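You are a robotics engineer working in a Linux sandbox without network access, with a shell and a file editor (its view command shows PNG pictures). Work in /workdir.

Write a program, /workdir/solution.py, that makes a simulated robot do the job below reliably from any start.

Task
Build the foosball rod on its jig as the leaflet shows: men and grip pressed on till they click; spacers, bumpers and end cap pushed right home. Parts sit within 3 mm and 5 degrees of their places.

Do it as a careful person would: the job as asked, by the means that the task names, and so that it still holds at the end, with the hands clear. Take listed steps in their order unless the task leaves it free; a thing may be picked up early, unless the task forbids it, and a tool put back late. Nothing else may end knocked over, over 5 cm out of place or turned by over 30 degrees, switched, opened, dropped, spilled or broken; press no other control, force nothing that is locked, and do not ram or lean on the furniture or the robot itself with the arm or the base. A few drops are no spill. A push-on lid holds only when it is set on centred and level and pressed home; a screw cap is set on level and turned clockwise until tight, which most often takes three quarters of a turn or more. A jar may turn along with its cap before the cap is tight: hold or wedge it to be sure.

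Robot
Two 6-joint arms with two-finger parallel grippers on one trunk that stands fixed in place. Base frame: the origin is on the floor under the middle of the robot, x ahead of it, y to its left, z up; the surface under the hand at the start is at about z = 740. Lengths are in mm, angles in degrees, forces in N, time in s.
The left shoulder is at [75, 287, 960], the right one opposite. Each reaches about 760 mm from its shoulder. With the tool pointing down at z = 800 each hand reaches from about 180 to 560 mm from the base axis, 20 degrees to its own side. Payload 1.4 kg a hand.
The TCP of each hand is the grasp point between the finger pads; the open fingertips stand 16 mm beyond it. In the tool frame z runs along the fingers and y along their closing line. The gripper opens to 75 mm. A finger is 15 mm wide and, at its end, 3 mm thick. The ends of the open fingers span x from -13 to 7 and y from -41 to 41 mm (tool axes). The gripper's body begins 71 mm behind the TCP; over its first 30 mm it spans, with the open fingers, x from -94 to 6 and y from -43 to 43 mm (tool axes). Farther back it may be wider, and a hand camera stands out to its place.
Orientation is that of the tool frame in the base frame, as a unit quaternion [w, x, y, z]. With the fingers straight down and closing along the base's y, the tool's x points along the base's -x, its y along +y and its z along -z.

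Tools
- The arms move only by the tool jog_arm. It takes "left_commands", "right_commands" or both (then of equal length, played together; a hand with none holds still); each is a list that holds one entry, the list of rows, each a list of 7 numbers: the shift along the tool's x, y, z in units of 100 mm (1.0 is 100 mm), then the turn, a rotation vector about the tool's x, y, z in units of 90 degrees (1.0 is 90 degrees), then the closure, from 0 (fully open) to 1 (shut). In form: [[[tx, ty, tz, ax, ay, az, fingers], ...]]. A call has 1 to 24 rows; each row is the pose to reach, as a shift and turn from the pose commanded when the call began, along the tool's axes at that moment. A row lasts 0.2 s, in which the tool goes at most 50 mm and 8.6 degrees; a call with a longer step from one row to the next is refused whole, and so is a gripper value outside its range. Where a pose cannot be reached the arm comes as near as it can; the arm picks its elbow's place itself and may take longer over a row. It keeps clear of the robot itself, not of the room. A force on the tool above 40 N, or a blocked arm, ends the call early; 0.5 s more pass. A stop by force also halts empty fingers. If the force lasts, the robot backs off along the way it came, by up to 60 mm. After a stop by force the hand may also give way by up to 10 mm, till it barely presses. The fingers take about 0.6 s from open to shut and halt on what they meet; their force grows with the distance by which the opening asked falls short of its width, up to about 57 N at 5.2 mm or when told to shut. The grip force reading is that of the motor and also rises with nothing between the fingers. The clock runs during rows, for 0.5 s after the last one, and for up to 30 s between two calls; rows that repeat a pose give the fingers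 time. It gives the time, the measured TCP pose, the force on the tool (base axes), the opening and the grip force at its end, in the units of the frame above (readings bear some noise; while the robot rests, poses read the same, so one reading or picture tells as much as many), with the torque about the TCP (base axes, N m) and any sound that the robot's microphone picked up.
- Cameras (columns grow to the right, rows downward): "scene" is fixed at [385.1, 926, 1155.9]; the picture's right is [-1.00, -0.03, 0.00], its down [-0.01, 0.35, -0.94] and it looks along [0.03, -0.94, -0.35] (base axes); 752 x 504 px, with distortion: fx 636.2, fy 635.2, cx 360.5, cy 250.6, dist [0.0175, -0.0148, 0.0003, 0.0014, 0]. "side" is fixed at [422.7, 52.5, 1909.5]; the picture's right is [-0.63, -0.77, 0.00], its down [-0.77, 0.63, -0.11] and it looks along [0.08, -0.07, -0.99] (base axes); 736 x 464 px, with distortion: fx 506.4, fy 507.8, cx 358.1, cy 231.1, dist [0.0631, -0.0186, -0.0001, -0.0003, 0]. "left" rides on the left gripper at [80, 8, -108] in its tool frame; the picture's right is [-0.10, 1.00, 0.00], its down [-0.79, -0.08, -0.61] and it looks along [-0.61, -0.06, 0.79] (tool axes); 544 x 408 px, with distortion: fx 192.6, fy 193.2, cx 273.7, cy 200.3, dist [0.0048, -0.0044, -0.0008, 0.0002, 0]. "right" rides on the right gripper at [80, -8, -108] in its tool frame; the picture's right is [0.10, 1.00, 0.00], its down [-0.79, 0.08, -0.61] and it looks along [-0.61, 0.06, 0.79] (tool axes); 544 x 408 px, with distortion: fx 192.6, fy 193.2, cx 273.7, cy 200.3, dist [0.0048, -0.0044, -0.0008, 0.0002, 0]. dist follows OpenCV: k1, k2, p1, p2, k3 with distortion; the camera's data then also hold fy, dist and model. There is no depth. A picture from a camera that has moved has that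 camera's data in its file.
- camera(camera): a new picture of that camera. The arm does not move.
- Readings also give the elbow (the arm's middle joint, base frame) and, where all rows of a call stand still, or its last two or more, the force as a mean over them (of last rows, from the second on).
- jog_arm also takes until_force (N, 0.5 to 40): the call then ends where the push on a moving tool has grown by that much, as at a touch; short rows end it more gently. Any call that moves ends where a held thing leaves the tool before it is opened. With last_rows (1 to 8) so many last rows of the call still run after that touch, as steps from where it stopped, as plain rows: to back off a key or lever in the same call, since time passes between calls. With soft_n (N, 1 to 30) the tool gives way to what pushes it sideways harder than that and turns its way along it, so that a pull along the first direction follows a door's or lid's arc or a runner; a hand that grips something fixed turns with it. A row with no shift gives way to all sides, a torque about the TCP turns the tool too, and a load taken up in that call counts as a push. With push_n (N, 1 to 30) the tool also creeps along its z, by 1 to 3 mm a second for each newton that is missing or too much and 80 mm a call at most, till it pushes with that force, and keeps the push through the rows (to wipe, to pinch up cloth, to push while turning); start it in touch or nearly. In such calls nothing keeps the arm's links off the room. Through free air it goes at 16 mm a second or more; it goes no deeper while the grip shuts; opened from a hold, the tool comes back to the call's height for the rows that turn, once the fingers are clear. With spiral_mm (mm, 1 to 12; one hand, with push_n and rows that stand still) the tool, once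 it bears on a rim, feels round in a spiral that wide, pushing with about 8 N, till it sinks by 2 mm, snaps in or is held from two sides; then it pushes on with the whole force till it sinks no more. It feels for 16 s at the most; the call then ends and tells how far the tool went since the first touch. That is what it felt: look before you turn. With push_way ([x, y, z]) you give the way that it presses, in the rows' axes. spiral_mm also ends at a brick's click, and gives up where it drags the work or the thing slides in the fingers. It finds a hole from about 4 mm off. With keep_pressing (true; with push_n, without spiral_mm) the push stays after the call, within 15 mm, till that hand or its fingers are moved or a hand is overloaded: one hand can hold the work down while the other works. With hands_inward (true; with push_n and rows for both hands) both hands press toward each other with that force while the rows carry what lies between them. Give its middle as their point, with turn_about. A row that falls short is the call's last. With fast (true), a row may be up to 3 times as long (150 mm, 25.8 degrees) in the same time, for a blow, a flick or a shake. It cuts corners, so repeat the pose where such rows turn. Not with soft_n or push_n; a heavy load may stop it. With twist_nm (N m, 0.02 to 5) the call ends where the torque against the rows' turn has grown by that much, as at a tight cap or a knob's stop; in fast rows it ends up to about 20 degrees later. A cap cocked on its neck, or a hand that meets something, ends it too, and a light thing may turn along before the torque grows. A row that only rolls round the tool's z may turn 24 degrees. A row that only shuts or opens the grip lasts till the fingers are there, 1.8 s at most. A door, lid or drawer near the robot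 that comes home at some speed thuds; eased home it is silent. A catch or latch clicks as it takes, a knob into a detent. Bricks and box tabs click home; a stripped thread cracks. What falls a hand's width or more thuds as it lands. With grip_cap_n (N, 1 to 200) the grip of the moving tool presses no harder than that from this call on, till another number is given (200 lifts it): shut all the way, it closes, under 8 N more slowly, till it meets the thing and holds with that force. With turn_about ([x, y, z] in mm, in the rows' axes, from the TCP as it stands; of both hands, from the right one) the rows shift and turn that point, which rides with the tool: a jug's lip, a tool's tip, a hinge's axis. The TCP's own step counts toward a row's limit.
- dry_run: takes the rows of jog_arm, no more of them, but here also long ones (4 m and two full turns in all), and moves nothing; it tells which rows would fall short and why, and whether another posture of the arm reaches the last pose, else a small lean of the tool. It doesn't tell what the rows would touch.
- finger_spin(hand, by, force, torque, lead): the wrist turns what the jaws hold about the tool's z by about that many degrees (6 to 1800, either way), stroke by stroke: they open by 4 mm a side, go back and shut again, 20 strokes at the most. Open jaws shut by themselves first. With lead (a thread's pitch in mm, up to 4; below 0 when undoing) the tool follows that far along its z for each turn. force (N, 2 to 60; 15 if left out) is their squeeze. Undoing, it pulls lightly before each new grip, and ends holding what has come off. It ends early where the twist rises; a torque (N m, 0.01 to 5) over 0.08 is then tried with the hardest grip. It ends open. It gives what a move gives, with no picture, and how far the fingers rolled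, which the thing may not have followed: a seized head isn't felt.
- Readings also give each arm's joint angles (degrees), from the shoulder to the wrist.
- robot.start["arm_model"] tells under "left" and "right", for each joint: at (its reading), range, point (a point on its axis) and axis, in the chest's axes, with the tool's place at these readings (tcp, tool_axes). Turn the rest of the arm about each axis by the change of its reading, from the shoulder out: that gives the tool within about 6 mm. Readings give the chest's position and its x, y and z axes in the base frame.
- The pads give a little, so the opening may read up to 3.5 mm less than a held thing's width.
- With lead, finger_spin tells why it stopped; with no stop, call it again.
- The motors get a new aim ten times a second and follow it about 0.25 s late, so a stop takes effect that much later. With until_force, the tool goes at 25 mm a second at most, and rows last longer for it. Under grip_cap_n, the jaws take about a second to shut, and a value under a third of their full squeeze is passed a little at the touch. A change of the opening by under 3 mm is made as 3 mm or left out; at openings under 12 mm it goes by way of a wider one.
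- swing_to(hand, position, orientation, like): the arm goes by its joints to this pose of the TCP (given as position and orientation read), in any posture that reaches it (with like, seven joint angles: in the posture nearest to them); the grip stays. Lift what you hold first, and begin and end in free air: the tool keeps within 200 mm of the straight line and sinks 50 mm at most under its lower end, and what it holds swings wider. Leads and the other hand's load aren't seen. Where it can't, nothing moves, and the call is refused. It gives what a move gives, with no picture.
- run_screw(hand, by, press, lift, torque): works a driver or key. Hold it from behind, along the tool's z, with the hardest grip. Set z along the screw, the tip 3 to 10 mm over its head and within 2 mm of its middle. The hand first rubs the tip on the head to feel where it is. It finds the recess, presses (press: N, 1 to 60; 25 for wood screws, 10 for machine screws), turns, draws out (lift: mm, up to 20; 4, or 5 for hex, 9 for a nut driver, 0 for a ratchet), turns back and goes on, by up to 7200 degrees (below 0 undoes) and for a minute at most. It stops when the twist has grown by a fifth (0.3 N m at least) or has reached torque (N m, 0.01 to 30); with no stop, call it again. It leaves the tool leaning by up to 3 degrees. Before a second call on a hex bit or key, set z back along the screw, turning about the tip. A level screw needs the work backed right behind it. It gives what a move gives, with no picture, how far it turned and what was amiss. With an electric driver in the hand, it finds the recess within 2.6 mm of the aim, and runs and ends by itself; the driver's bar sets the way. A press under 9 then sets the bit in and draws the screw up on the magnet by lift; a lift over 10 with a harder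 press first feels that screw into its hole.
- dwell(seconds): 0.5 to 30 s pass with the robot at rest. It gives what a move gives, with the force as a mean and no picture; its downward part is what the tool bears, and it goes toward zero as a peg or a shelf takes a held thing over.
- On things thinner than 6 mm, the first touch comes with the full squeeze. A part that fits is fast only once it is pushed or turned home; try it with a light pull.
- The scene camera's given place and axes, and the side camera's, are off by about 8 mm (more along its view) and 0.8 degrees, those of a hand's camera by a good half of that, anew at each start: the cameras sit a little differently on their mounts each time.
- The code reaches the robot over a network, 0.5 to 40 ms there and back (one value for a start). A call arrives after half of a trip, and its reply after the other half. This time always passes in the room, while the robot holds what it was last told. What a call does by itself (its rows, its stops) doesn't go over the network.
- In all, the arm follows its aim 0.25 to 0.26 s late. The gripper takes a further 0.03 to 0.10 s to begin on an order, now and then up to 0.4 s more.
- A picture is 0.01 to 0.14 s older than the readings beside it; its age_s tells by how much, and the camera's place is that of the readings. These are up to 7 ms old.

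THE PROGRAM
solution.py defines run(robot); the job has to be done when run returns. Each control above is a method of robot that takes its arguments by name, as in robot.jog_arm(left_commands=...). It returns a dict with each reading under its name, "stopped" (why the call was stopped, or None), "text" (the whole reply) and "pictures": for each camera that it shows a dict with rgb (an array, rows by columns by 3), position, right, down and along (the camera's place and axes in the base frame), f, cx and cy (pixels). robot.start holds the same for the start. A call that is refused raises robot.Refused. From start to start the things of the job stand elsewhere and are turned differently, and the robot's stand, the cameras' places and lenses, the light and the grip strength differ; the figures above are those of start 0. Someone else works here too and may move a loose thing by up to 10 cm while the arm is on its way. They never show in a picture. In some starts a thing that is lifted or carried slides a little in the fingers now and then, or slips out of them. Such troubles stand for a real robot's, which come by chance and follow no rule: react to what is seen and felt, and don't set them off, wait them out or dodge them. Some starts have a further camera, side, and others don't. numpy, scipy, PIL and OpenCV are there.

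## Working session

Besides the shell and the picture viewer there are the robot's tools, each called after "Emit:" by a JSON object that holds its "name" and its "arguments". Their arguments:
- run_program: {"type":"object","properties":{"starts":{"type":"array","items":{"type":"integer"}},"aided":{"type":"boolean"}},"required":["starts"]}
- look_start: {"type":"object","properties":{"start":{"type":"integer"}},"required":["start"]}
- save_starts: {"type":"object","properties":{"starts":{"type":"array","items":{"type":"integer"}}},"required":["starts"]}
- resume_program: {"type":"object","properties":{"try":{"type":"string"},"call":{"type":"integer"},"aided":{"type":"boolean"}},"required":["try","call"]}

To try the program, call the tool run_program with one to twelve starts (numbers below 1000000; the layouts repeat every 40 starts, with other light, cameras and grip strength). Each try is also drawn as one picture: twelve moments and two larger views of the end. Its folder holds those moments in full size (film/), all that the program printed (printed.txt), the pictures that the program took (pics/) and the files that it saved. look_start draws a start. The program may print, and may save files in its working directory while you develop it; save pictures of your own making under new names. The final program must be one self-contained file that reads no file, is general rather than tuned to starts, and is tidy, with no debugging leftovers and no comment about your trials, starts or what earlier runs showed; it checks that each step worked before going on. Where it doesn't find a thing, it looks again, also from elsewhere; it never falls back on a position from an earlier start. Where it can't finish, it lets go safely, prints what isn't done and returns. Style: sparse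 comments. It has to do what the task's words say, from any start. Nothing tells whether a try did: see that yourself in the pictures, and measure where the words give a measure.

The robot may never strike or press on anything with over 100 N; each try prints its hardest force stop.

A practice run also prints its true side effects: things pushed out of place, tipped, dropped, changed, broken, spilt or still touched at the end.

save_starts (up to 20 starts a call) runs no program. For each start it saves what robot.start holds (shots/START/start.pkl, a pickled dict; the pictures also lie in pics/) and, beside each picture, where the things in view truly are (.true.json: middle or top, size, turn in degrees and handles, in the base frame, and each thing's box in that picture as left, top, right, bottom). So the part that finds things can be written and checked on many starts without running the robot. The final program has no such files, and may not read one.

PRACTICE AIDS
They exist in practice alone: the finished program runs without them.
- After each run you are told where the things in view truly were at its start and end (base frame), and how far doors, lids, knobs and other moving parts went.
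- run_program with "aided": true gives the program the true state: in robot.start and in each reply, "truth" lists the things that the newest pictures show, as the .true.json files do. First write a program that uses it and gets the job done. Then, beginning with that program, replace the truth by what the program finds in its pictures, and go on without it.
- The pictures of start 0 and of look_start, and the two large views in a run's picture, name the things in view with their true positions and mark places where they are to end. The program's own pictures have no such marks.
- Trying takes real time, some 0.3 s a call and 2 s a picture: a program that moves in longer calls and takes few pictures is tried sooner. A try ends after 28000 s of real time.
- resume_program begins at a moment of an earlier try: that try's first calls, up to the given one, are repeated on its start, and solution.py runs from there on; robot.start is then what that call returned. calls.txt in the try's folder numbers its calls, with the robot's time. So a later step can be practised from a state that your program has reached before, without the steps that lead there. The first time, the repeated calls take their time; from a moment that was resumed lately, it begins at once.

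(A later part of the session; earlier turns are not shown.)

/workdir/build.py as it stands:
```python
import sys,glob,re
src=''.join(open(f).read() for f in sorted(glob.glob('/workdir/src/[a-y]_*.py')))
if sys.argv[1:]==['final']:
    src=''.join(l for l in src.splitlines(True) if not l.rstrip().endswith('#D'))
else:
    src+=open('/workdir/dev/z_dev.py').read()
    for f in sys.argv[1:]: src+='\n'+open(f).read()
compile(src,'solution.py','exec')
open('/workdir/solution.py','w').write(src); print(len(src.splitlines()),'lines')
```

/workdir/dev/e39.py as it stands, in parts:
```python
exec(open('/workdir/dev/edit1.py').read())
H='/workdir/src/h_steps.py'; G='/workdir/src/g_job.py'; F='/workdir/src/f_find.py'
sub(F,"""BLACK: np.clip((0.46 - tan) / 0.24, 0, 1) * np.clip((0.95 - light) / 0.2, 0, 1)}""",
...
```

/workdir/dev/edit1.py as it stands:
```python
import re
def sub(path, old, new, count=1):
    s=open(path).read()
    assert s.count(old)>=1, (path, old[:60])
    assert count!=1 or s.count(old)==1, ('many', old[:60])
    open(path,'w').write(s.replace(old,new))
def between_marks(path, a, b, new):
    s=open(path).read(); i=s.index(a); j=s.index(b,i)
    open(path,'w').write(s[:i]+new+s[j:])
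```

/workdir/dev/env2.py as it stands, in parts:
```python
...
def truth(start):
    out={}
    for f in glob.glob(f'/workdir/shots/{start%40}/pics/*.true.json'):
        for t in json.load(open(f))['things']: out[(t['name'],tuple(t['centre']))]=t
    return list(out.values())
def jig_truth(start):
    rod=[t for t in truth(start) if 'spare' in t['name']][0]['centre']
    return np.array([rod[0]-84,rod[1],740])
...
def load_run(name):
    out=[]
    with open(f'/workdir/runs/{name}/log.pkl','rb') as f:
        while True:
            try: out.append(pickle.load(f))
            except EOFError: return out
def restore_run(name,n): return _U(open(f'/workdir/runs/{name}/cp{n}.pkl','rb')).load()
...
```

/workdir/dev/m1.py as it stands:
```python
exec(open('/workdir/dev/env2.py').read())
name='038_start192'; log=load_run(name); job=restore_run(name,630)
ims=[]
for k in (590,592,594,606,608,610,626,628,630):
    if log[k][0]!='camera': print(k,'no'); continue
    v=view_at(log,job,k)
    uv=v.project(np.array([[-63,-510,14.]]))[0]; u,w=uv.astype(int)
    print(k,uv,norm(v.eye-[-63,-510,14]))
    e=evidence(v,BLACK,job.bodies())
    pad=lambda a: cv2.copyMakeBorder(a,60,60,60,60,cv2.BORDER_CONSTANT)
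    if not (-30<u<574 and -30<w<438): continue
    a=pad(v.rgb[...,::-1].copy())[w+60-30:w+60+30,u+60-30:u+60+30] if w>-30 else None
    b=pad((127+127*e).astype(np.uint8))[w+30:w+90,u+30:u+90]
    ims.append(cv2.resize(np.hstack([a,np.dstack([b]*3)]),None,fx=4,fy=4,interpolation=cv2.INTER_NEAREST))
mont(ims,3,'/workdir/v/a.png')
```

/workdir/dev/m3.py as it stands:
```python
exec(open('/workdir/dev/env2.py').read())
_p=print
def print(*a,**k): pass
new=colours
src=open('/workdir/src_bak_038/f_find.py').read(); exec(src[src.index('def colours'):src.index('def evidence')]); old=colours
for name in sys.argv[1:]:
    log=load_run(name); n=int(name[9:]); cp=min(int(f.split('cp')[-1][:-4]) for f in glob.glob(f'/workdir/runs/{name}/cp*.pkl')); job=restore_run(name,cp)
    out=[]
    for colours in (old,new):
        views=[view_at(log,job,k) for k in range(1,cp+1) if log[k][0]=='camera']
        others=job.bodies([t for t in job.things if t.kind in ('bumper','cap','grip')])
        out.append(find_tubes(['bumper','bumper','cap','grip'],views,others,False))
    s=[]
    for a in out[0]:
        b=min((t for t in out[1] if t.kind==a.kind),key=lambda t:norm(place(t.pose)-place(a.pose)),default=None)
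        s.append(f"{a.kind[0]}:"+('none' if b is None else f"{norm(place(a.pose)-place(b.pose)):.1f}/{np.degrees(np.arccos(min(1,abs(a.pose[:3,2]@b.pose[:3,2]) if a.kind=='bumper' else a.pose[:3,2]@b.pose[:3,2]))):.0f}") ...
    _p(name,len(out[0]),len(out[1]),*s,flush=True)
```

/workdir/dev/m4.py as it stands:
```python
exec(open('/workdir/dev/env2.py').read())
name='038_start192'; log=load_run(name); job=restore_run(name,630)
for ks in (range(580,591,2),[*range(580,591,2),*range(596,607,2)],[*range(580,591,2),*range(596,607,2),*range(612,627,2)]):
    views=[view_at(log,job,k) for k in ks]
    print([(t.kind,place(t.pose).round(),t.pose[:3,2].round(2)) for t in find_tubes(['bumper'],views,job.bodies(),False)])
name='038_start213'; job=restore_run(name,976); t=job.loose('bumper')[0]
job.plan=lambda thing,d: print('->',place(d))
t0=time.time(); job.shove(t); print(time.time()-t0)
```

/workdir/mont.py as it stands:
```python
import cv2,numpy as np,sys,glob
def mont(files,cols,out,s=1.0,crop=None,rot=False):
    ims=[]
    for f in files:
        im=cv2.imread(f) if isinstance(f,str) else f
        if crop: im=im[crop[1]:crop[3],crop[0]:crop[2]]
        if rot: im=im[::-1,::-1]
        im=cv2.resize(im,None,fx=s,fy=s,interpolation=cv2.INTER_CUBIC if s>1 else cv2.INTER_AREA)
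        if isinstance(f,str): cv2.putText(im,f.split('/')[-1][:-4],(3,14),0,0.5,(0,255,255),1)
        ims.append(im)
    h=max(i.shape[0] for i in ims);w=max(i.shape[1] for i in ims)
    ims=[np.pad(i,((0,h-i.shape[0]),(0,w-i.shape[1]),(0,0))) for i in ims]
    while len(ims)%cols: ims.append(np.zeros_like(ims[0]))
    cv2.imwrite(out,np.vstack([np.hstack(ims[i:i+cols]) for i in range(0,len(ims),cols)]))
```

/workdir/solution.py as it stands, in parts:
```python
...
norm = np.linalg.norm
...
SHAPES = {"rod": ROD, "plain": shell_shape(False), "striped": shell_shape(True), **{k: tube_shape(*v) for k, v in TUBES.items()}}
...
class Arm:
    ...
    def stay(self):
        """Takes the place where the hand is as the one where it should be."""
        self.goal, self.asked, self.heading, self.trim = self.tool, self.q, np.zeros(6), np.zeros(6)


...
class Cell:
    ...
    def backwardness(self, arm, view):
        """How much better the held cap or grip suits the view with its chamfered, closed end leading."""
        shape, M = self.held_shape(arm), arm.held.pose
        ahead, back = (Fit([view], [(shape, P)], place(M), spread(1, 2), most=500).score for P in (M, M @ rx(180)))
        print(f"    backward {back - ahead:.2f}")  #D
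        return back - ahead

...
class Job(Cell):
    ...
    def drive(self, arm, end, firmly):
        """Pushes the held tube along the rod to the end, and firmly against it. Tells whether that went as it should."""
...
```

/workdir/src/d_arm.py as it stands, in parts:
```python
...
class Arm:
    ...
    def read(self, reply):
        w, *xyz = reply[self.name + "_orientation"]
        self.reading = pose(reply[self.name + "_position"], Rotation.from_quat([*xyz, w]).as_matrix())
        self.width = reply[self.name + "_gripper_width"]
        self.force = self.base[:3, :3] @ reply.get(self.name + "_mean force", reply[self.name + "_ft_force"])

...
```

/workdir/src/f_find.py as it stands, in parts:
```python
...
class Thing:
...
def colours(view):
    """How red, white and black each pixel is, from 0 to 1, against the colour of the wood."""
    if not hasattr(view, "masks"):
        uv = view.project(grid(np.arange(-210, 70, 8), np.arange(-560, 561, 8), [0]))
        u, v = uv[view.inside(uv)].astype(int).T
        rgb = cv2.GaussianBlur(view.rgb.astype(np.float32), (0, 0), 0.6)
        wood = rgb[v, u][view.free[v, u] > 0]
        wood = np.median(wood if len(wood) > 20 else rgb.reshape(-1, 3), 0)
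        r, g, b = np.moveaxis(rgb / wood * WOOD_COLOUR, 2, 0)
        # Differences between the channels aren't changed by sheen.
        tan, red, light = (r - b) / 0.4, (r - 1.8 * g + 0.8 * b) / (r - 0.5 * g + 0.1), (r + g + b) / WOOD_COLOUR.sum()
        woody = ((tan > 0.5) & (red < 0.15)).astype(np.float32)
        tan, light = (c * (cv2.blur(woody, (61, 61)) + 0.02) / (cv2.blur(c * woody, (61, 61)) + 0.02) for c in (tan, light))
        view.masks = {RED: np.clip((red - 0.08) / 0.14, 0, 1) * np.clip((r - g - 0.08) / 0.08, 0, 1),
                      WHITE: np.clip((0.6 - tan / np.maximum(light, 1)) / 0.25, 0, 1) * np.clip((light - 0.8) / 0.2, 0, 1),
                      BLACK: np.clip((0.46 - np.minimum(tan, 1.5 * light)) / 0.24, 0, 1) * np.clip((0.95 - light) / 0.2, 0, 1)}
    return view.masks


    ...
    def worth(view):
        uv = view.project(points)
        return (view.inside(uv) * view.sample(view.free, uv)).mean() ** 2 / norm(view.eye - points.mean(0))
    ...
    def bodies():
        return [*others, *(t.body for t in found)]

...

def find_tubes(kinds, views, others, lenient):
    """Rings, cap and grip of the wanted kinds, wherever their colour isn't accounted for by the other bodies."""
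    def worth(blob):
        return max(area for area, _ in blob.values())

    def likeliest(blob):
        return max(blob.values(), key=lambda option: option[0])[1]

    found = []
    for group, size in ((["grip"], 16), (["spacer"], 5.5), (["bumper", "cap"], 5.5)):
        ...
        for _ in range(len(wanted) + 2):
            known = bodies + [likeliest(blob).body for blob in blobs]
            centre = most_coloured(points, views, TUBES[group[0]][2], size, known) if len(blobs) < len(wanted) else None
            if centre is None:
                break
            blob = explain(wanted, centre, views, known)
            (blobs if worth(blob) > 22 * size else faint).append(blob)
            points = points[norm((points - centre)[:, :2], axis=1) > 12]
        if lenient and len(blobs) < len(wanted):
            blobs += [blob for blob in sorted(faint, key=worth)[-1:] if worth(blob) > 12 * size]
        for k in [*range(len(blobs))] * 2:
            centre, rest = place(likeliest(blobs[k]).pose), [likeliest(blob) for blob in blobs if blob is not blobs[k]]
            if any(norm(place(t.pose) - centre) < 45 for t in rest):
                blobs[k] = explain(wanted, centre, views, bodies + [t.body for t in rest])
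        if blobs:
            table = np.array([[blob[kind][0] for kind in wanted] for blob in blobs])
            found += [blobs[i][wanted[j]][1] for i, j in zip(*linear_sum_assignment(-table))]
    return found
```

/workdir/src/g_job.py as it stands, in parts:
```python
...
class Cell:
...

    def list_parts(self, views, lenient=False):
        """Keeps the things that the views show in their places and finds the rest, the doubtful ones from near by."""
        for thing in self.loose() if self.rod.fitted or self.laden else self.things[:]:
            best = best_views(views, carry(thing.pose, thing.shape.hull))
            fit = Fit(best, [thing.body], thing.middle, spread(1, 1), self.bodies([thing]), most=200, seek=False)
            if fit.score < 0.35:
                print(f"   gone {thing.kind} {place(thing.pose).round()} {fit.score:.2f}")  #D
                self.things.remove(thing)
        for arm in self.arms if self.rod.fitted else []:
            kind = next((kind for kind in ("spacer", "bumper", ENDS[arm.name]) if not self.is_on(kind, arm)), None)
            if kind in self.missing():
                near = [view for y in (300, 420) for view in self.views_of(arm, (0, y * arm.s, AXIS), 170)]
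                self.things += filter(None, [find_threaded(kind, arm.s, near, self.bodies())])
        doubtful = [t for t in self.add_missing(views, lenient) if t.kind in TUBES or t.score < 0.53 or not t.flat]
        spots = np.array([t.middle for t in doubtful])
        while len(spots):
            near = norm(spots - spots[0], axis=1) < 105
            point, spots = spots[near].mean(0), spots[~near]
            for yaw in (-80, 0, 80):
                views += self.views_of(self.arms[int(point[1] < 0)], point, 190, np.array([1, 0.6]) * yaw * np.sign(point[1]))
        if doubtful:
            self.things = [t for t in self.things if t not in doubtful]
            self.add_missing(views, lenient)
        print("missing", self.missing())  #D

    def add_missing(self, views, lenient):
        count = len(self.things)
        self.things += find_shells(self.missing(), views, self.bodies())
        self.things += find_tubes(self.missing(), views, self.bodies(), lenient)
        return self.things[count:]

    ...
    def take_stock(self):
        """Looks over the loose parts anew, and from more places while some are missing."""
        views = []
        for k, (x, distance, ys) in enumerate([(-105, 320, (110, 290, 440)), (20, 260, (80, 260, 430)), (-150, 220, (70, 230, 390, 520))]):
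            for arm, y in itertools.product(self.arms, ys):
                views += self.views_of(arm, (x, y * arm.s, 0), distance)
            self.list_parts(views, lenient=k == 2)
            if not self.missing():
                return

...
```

```bash
cd /workdir; export OMP_NUM_THREADS=1; python3 dev/m1.py >/dev/null; sleep 60; cat /tmp/m3.txt; grep "tube \[" runs/038_start187/log.txt | head -24 | cut -c1-140; python3 - <<'EOF'
exec(open('/workdir/dev/env2.py').read())
for u in truth(187):
    if any(w in u['name'] for w in ('cap','bumper')): print(u['name'],np.array(u['centre'])-jig_truth(187),u['tilt'],u['yaw'])
EOF
```

```text
038_start185 4 4 g:0.0/0 b:0.0/0 b:0.0/0 c:0.0/0
038_start186 4 4 g:0.2/0 b:0.0/0 c:0.0/0 b:0.0/0
038_start187 4 4 g:0.0/0 c:2.6/97 b:0.0/0 b:2.2/19
038_start188 4 4 g:0.0/0 c:0.0/0 b:0.1/0 b:0.2/1
038_start189 4 4 g:0.0/0 c:0.0/0 b:0.2/2 b:0.0/0
038_start190 4 4 g:0.0/0 b:0.0/0 c:0.2/0 b:0.0/0
038_start191 4 4 g:0.2/0 b:0.0/0 c:0.0/0 b:0.4/3
038_start192 4 4 g:0.5/0 b:0.0/0 c:0.0/0 b:0.1/0
038_start193 4 4 g:0.0/0 c:0.0/0 b:0.1/0 b:0.0/0
038_start212 4 4 g:0.0/0 b:0.0/0 b:0.0/0 c:0.0/0
038_start213 4 4 g:0.0/0 b:0.0/0 b:0.0/0 c:0.0/0
038_start219 4 4 g:0.0/0 b:0.0/0 c:0.1/0 b:0.1/0
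   tube [-120. -420.   26.] grip [-121. -395.   32.] [ 0.    1.   -0.01] area 2080 fit 0.65 287
   tube [-180.  364.   26.] spacer [-185.  365.   30.] [0.   1.   0.01] area 255 fit 0.60 288
   tube [-184. -364.   26.] spacer [-185. -365.   30.] [ 0.02  1.   -0.04] area 277 fit 0.62 277
   tube [-148.  380.   26.] cap [-144.  381.   17.] [-0.09 -0.95  0.31] area 487 fit 0.61 111
   tube [-148.  380.   26.] bumper [-145.  382.   18.] [ 1.   -0.05  0.07] area 525 fit 0.58 274
   tube [-76. 436.  12.] cap [-78. 436.  15.] [ 0.43  0.11 -0.9 ] area 430 fit 0.54 100
   tube [-76. 436.  12.] bumper [-77. 438.  14.] [ 0.05 -1.   -0.02] area 513 fit 0.65 221
   tube [-188. -392.   26.] cap [-186. -386.   19.] [-0.03 -0.6   0.8 ] area 392 fit 0.46 87
   tube [-188. -392.   26.] bumper [-185. -386.   21.] [-0.06 -0.46  0.88] area 484 fit 0.41 200
   tube [-120. -428.   26.] grip [-121. -395.   32.] [-0.    1.    0.01] area 2762 fit 0.66 357
   tube [-184. -364.   26.] spacer [-185. -365.   29.] [ 0.01 -1.    0.  ] area 397 fit 0.65 309
   tube [-180.  364.   26.] spacer [-185.  365.   29.] [ 0.03  1.   -0.02] area 374 fit 0.64 307
   tube [-144.  380.   12.] cap [-144.  382.   16.] [-0.07 -1.    0.02] area 603 fit 0.68 160
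   tube [-144.  380.   12.] bumper [-144.  381.   16.] [-0.97  0.07 -0.22] area 607 fit 0.57 315
   tube [-76. 436.  12.] cap [-76. 438.  13.] [-0.99  0.   -0.14] area 464 fit 0.37 138
   tube [-76. 436.  12.] bumper [-77. 438.  13.] [-0.05  1.   -0.01] area 538 fit 0.53 240
   tube [-184. -396.   12.] cap [-186. -387.   14.] [-0.04 -0.26  0.96] area 491 fit 0.29 96
   tube [-184. -396.   12.] bumper [-184. -385.   16.] [-0.08 -0.38  0.92] area 616 fit 0.28 203
rod bumper [-77. 438.  14.] 90 4.0
rod end cap [-144.  382.   16.] 90 177.0
rod bumper [-184. -388.   17.] 13 -75.0
```

View /workdir/v/a.png

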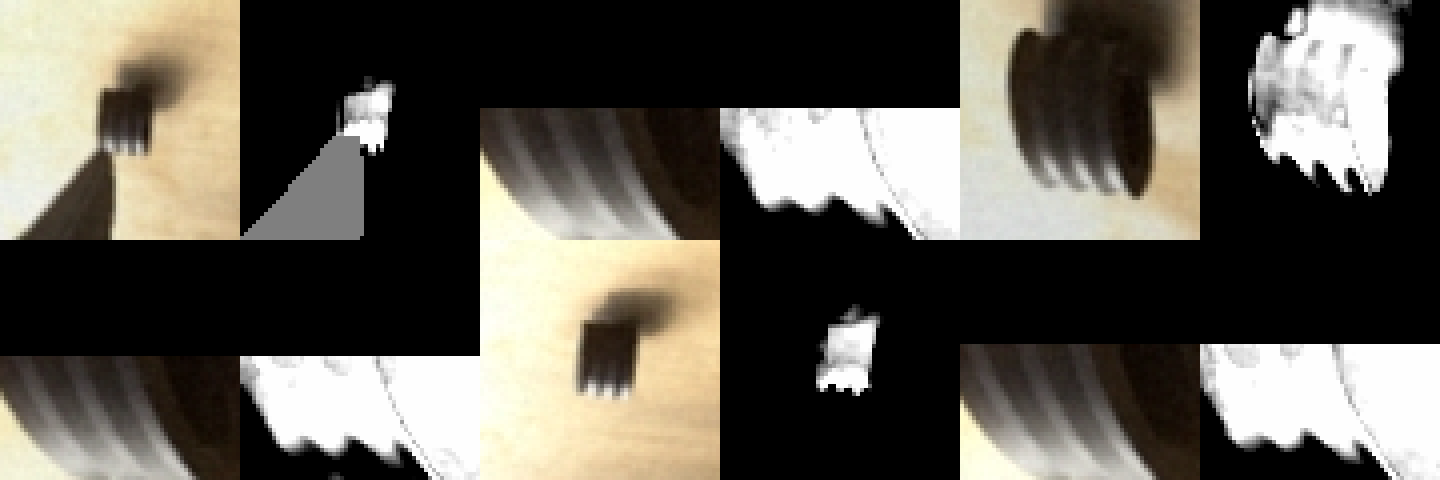

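```bash
cd /workdir; cat > dev/e40.py <<'EOF'
exec(open('/workdir/dev/edit1.py').read())
H='/workdir/src/h_steps.py'; G='/workdir/src/g_job.py'; F='/workdir/src/f_find.py'
sub(F,"""        tan, light = (c * (cv2.blur(woody, (61, 61)) + 0.02) / (cv2.blur(c * woody, (61, 61)) + 0.02) for c in (tan, light))
""","""        tint, glare = ((cv2.blur(c * woody, (61, 61)) + 0.02) / (cv2.blur(woody, (61, 61)) + 0.02) for c in (tan, light))
        tan, light = tan / tint, light / glare
""")
sub(F,"np.minimum(tan, 1.5 * light)","np.minimum(tan, 2.2 * light / glare)")
sub(F,'''def find_tubes(kinds, views, others, lenient):
    """Rings, cap and grip of the wanted kinds, wherever their colour isn't accounted for by the other bodies."""''',
'''def find_tubes(kinds, views, others, least):
    """Rings, cap and grip of the wanted kinds, where the other bodies don't account for their colour; one may be as faint as least."""''')
sub(F,"""        if lenient and len(blobs) < len(wanted):
            blobs += [blob for blob in sorted(faint, key=worth)[-1:] if worth(blob) > 12 * size]
""","""        if len(blobs) < len(wanted):
            blobs += [blob for blob in faint if worth(blob) > least * size][:1]
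""")
sub(G,"def list_parts(self, views, lenient=False):","def list_parts(self, views, least=np.inf):")
sub(G,"doubtful = [t for t in self.add_missing(views, lenient) if","doubtful = [t for t in self.add_missing(views, -40) if")
sub(G,"            self.add_missing(views, lenient)\n","            self.add_missing(views, least)\n")
sub(G,"def add_missing(self, views, lenient):","def add_missing(self, views, least):")
sub(G,"views, self.bodies(), lenient)","views, self.bodies(), least)")
sub(G,"self.list_parts(views, lenient=k == 2)","self.list_parts(views, 12 if k == 2 else np.inf)")
EOF
python3 dev/e40.py; grep -n lenient src/*.py; sed -i 's/job.bodies(),False)/job.bodies(),-40)/' dev/m4.py; sed -i 's/others,False/others,np.inf/' dev/m3.py; export OMP_NUM_THREADS=1; (timeout 100 python3 dev/m3.py 038_start187 038_start191 038_start192 038_start189 > /tmp/m3.txt 2>&1 &) ; timeout 150 python3 dev/m4.py; sleep 20; cat /tmp/m3.txt
```

```text
   tube [ -68. -508.   12.] bumper [ -69. -506.   14.] [0.88 0.27 0.4 ] area 38 fit 0.41 214
   tube [ -56. -512.   12.] bumper [ -68. -506.   16.] [ 0.68 -0.14  0.72] area 13 fit 0.49 265
   tube [ -80. -504.   12.] bumper [ -70. -506.   15.] [0.84 0.14 0.52] area 37 fit 0.47 197
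[('bumper', array([ -69., -506.,   14.]), array([0.96, 0.29, 0.01]))]
   tube [ -72. -504.   12.] bumper [ -68. -508.   13.] [0.18 0.98 0.02] area 329 fit 0.43 233
[('bumper', array([ -68., -508.,   14.]), array([0.18, 0.98, 0.  ]))]
   tube [ -68. -508.   12.] bumper [ -65. -509.   12.] [0.02 1.   0.02] area 65 fit 0.48 274
   tube [ -56. -512.   12.] bumper [ -64. -510.   13.] [-0.    1.   -0.05] area 66 fit 0.53 249
   tube [ -80. -500.   12.] bumper [ -65. -509.   12.] [0.05 1.   0.01] area 59 fit 0.47 233
[('bumper', array([ -65., -509.,   14.]), array([0.02, 1.  , 0.  ]))]
shove bumper at [   6. -448.   10.] [  18. -455.    0.] [-0.9  0.5  0. ] 50 right [-56.  32.   0.   0.   0.   0.] 2.8
-> [ -37.31 -423.37   10.  ]
0.9788215160369873
038_start187 4 4 g:0.0/0 c:0.1/0 b:0.1/1 b:4.9/1
038_start191 4 4 g:0.3/0 b:0.0/0 c:0.0/0 b:0.2/2
038_start192 4 4 g:0.5/0 b:0.0/0 c:0.0/0 b:0.0/0
038_start189 4 4 g:0.1/0 c:0.0/0 b:0.0/0 b:0.1/0
```

```bash
cd /workdir; python3 build.py && cp -r src src_bak_039 && python3 -m py_compile solution.py && export OMP_NUM_THREADS=1 && cat > dev/m5.py <<'EOF'
exec(open('/workdir/dev/env2.py').read())
# exercise drive() and backwardness() offline against a stub robot
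name='038_start213'; log=load_run(name); job=restore_run(name,638); arm=job.arms[1]
class Stub:
    def jog_arm(s,**k):
        c=np.array(k['right_commands'][0]); d=np.diff(np.r_[np.zeros((1,7)),c],axis=0)
        print(len(c),'max step',(norm(d[:,:3],axis=1)*100).max().round(1),(norm(d[:,3:6],axis=1)*90).max().round(1),k.get('grip_cap_n')); return log[633][2]
arm.robot=Stub(); arm.read(log[633][2]); arm.stay(); arm.aim=arm.reading
def true_of(*a): return ''
print(arm.held.kind, job.drive(arm,275,True))
arm.held.shape=SHAPES['cap']; arm.held.kind='cap'; print(job.drive(arm,400,True))
EOF
python3 dev/m5.py
```

```text
2334 lines
4 max step 6.9 0.3 12
    drive 0.0 12 186.2 [0. 0. 0. 0. 0.] [ 0.02 -1.64 -0.01] 26.6 
12 max step 21.7 4.8 12
    drive 3.0 8 186.2 [0. 0. 0. 0. 0.] [ 0.02 -1.64 -0.01] 26.6 
12 max step 22.4 4.2 13.200000000000001
    drive 6.0 8 186.2 [0. 0. 0. 0. 0.] [ 0.02 -1.64 -0.01] 26.6 
12 max step 22.0 4.2 19.8
    drive 9.0 8 186.2 [0. 0. 0. 0. 0.] [ 0.02 -1.64 -0.01] 26.6 
3 max step 29.9 4.7 None
bumper True
4 max step 12.1 3.4 12
    drive 0.0 12 61.2 [0. 0. 0. 0. 0.] [ 0.02 -1.64 -0.01] 26.6 
6 max step 22.4 4.2 12
    drive 3.0 8 61.2 [0. 0. 0. 0. 0.] [ 0.02 -1.64 -0.01] 26.6 
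6 max step 22.8 3.6 13.200000000000001
    drive 6.0 8 61.2 [0. 0. 0. 0. 0.] [ 0.02 -1.64 -0.01] 26.6 
6 max step 22.4 3.6 19.8
    drive 9.0 8 61.2 [0. 0. 0. 0. 0.] [ 0.02 -1.64 -0.01] 26.6 
3 max step 30.3 4.9 None
True
```

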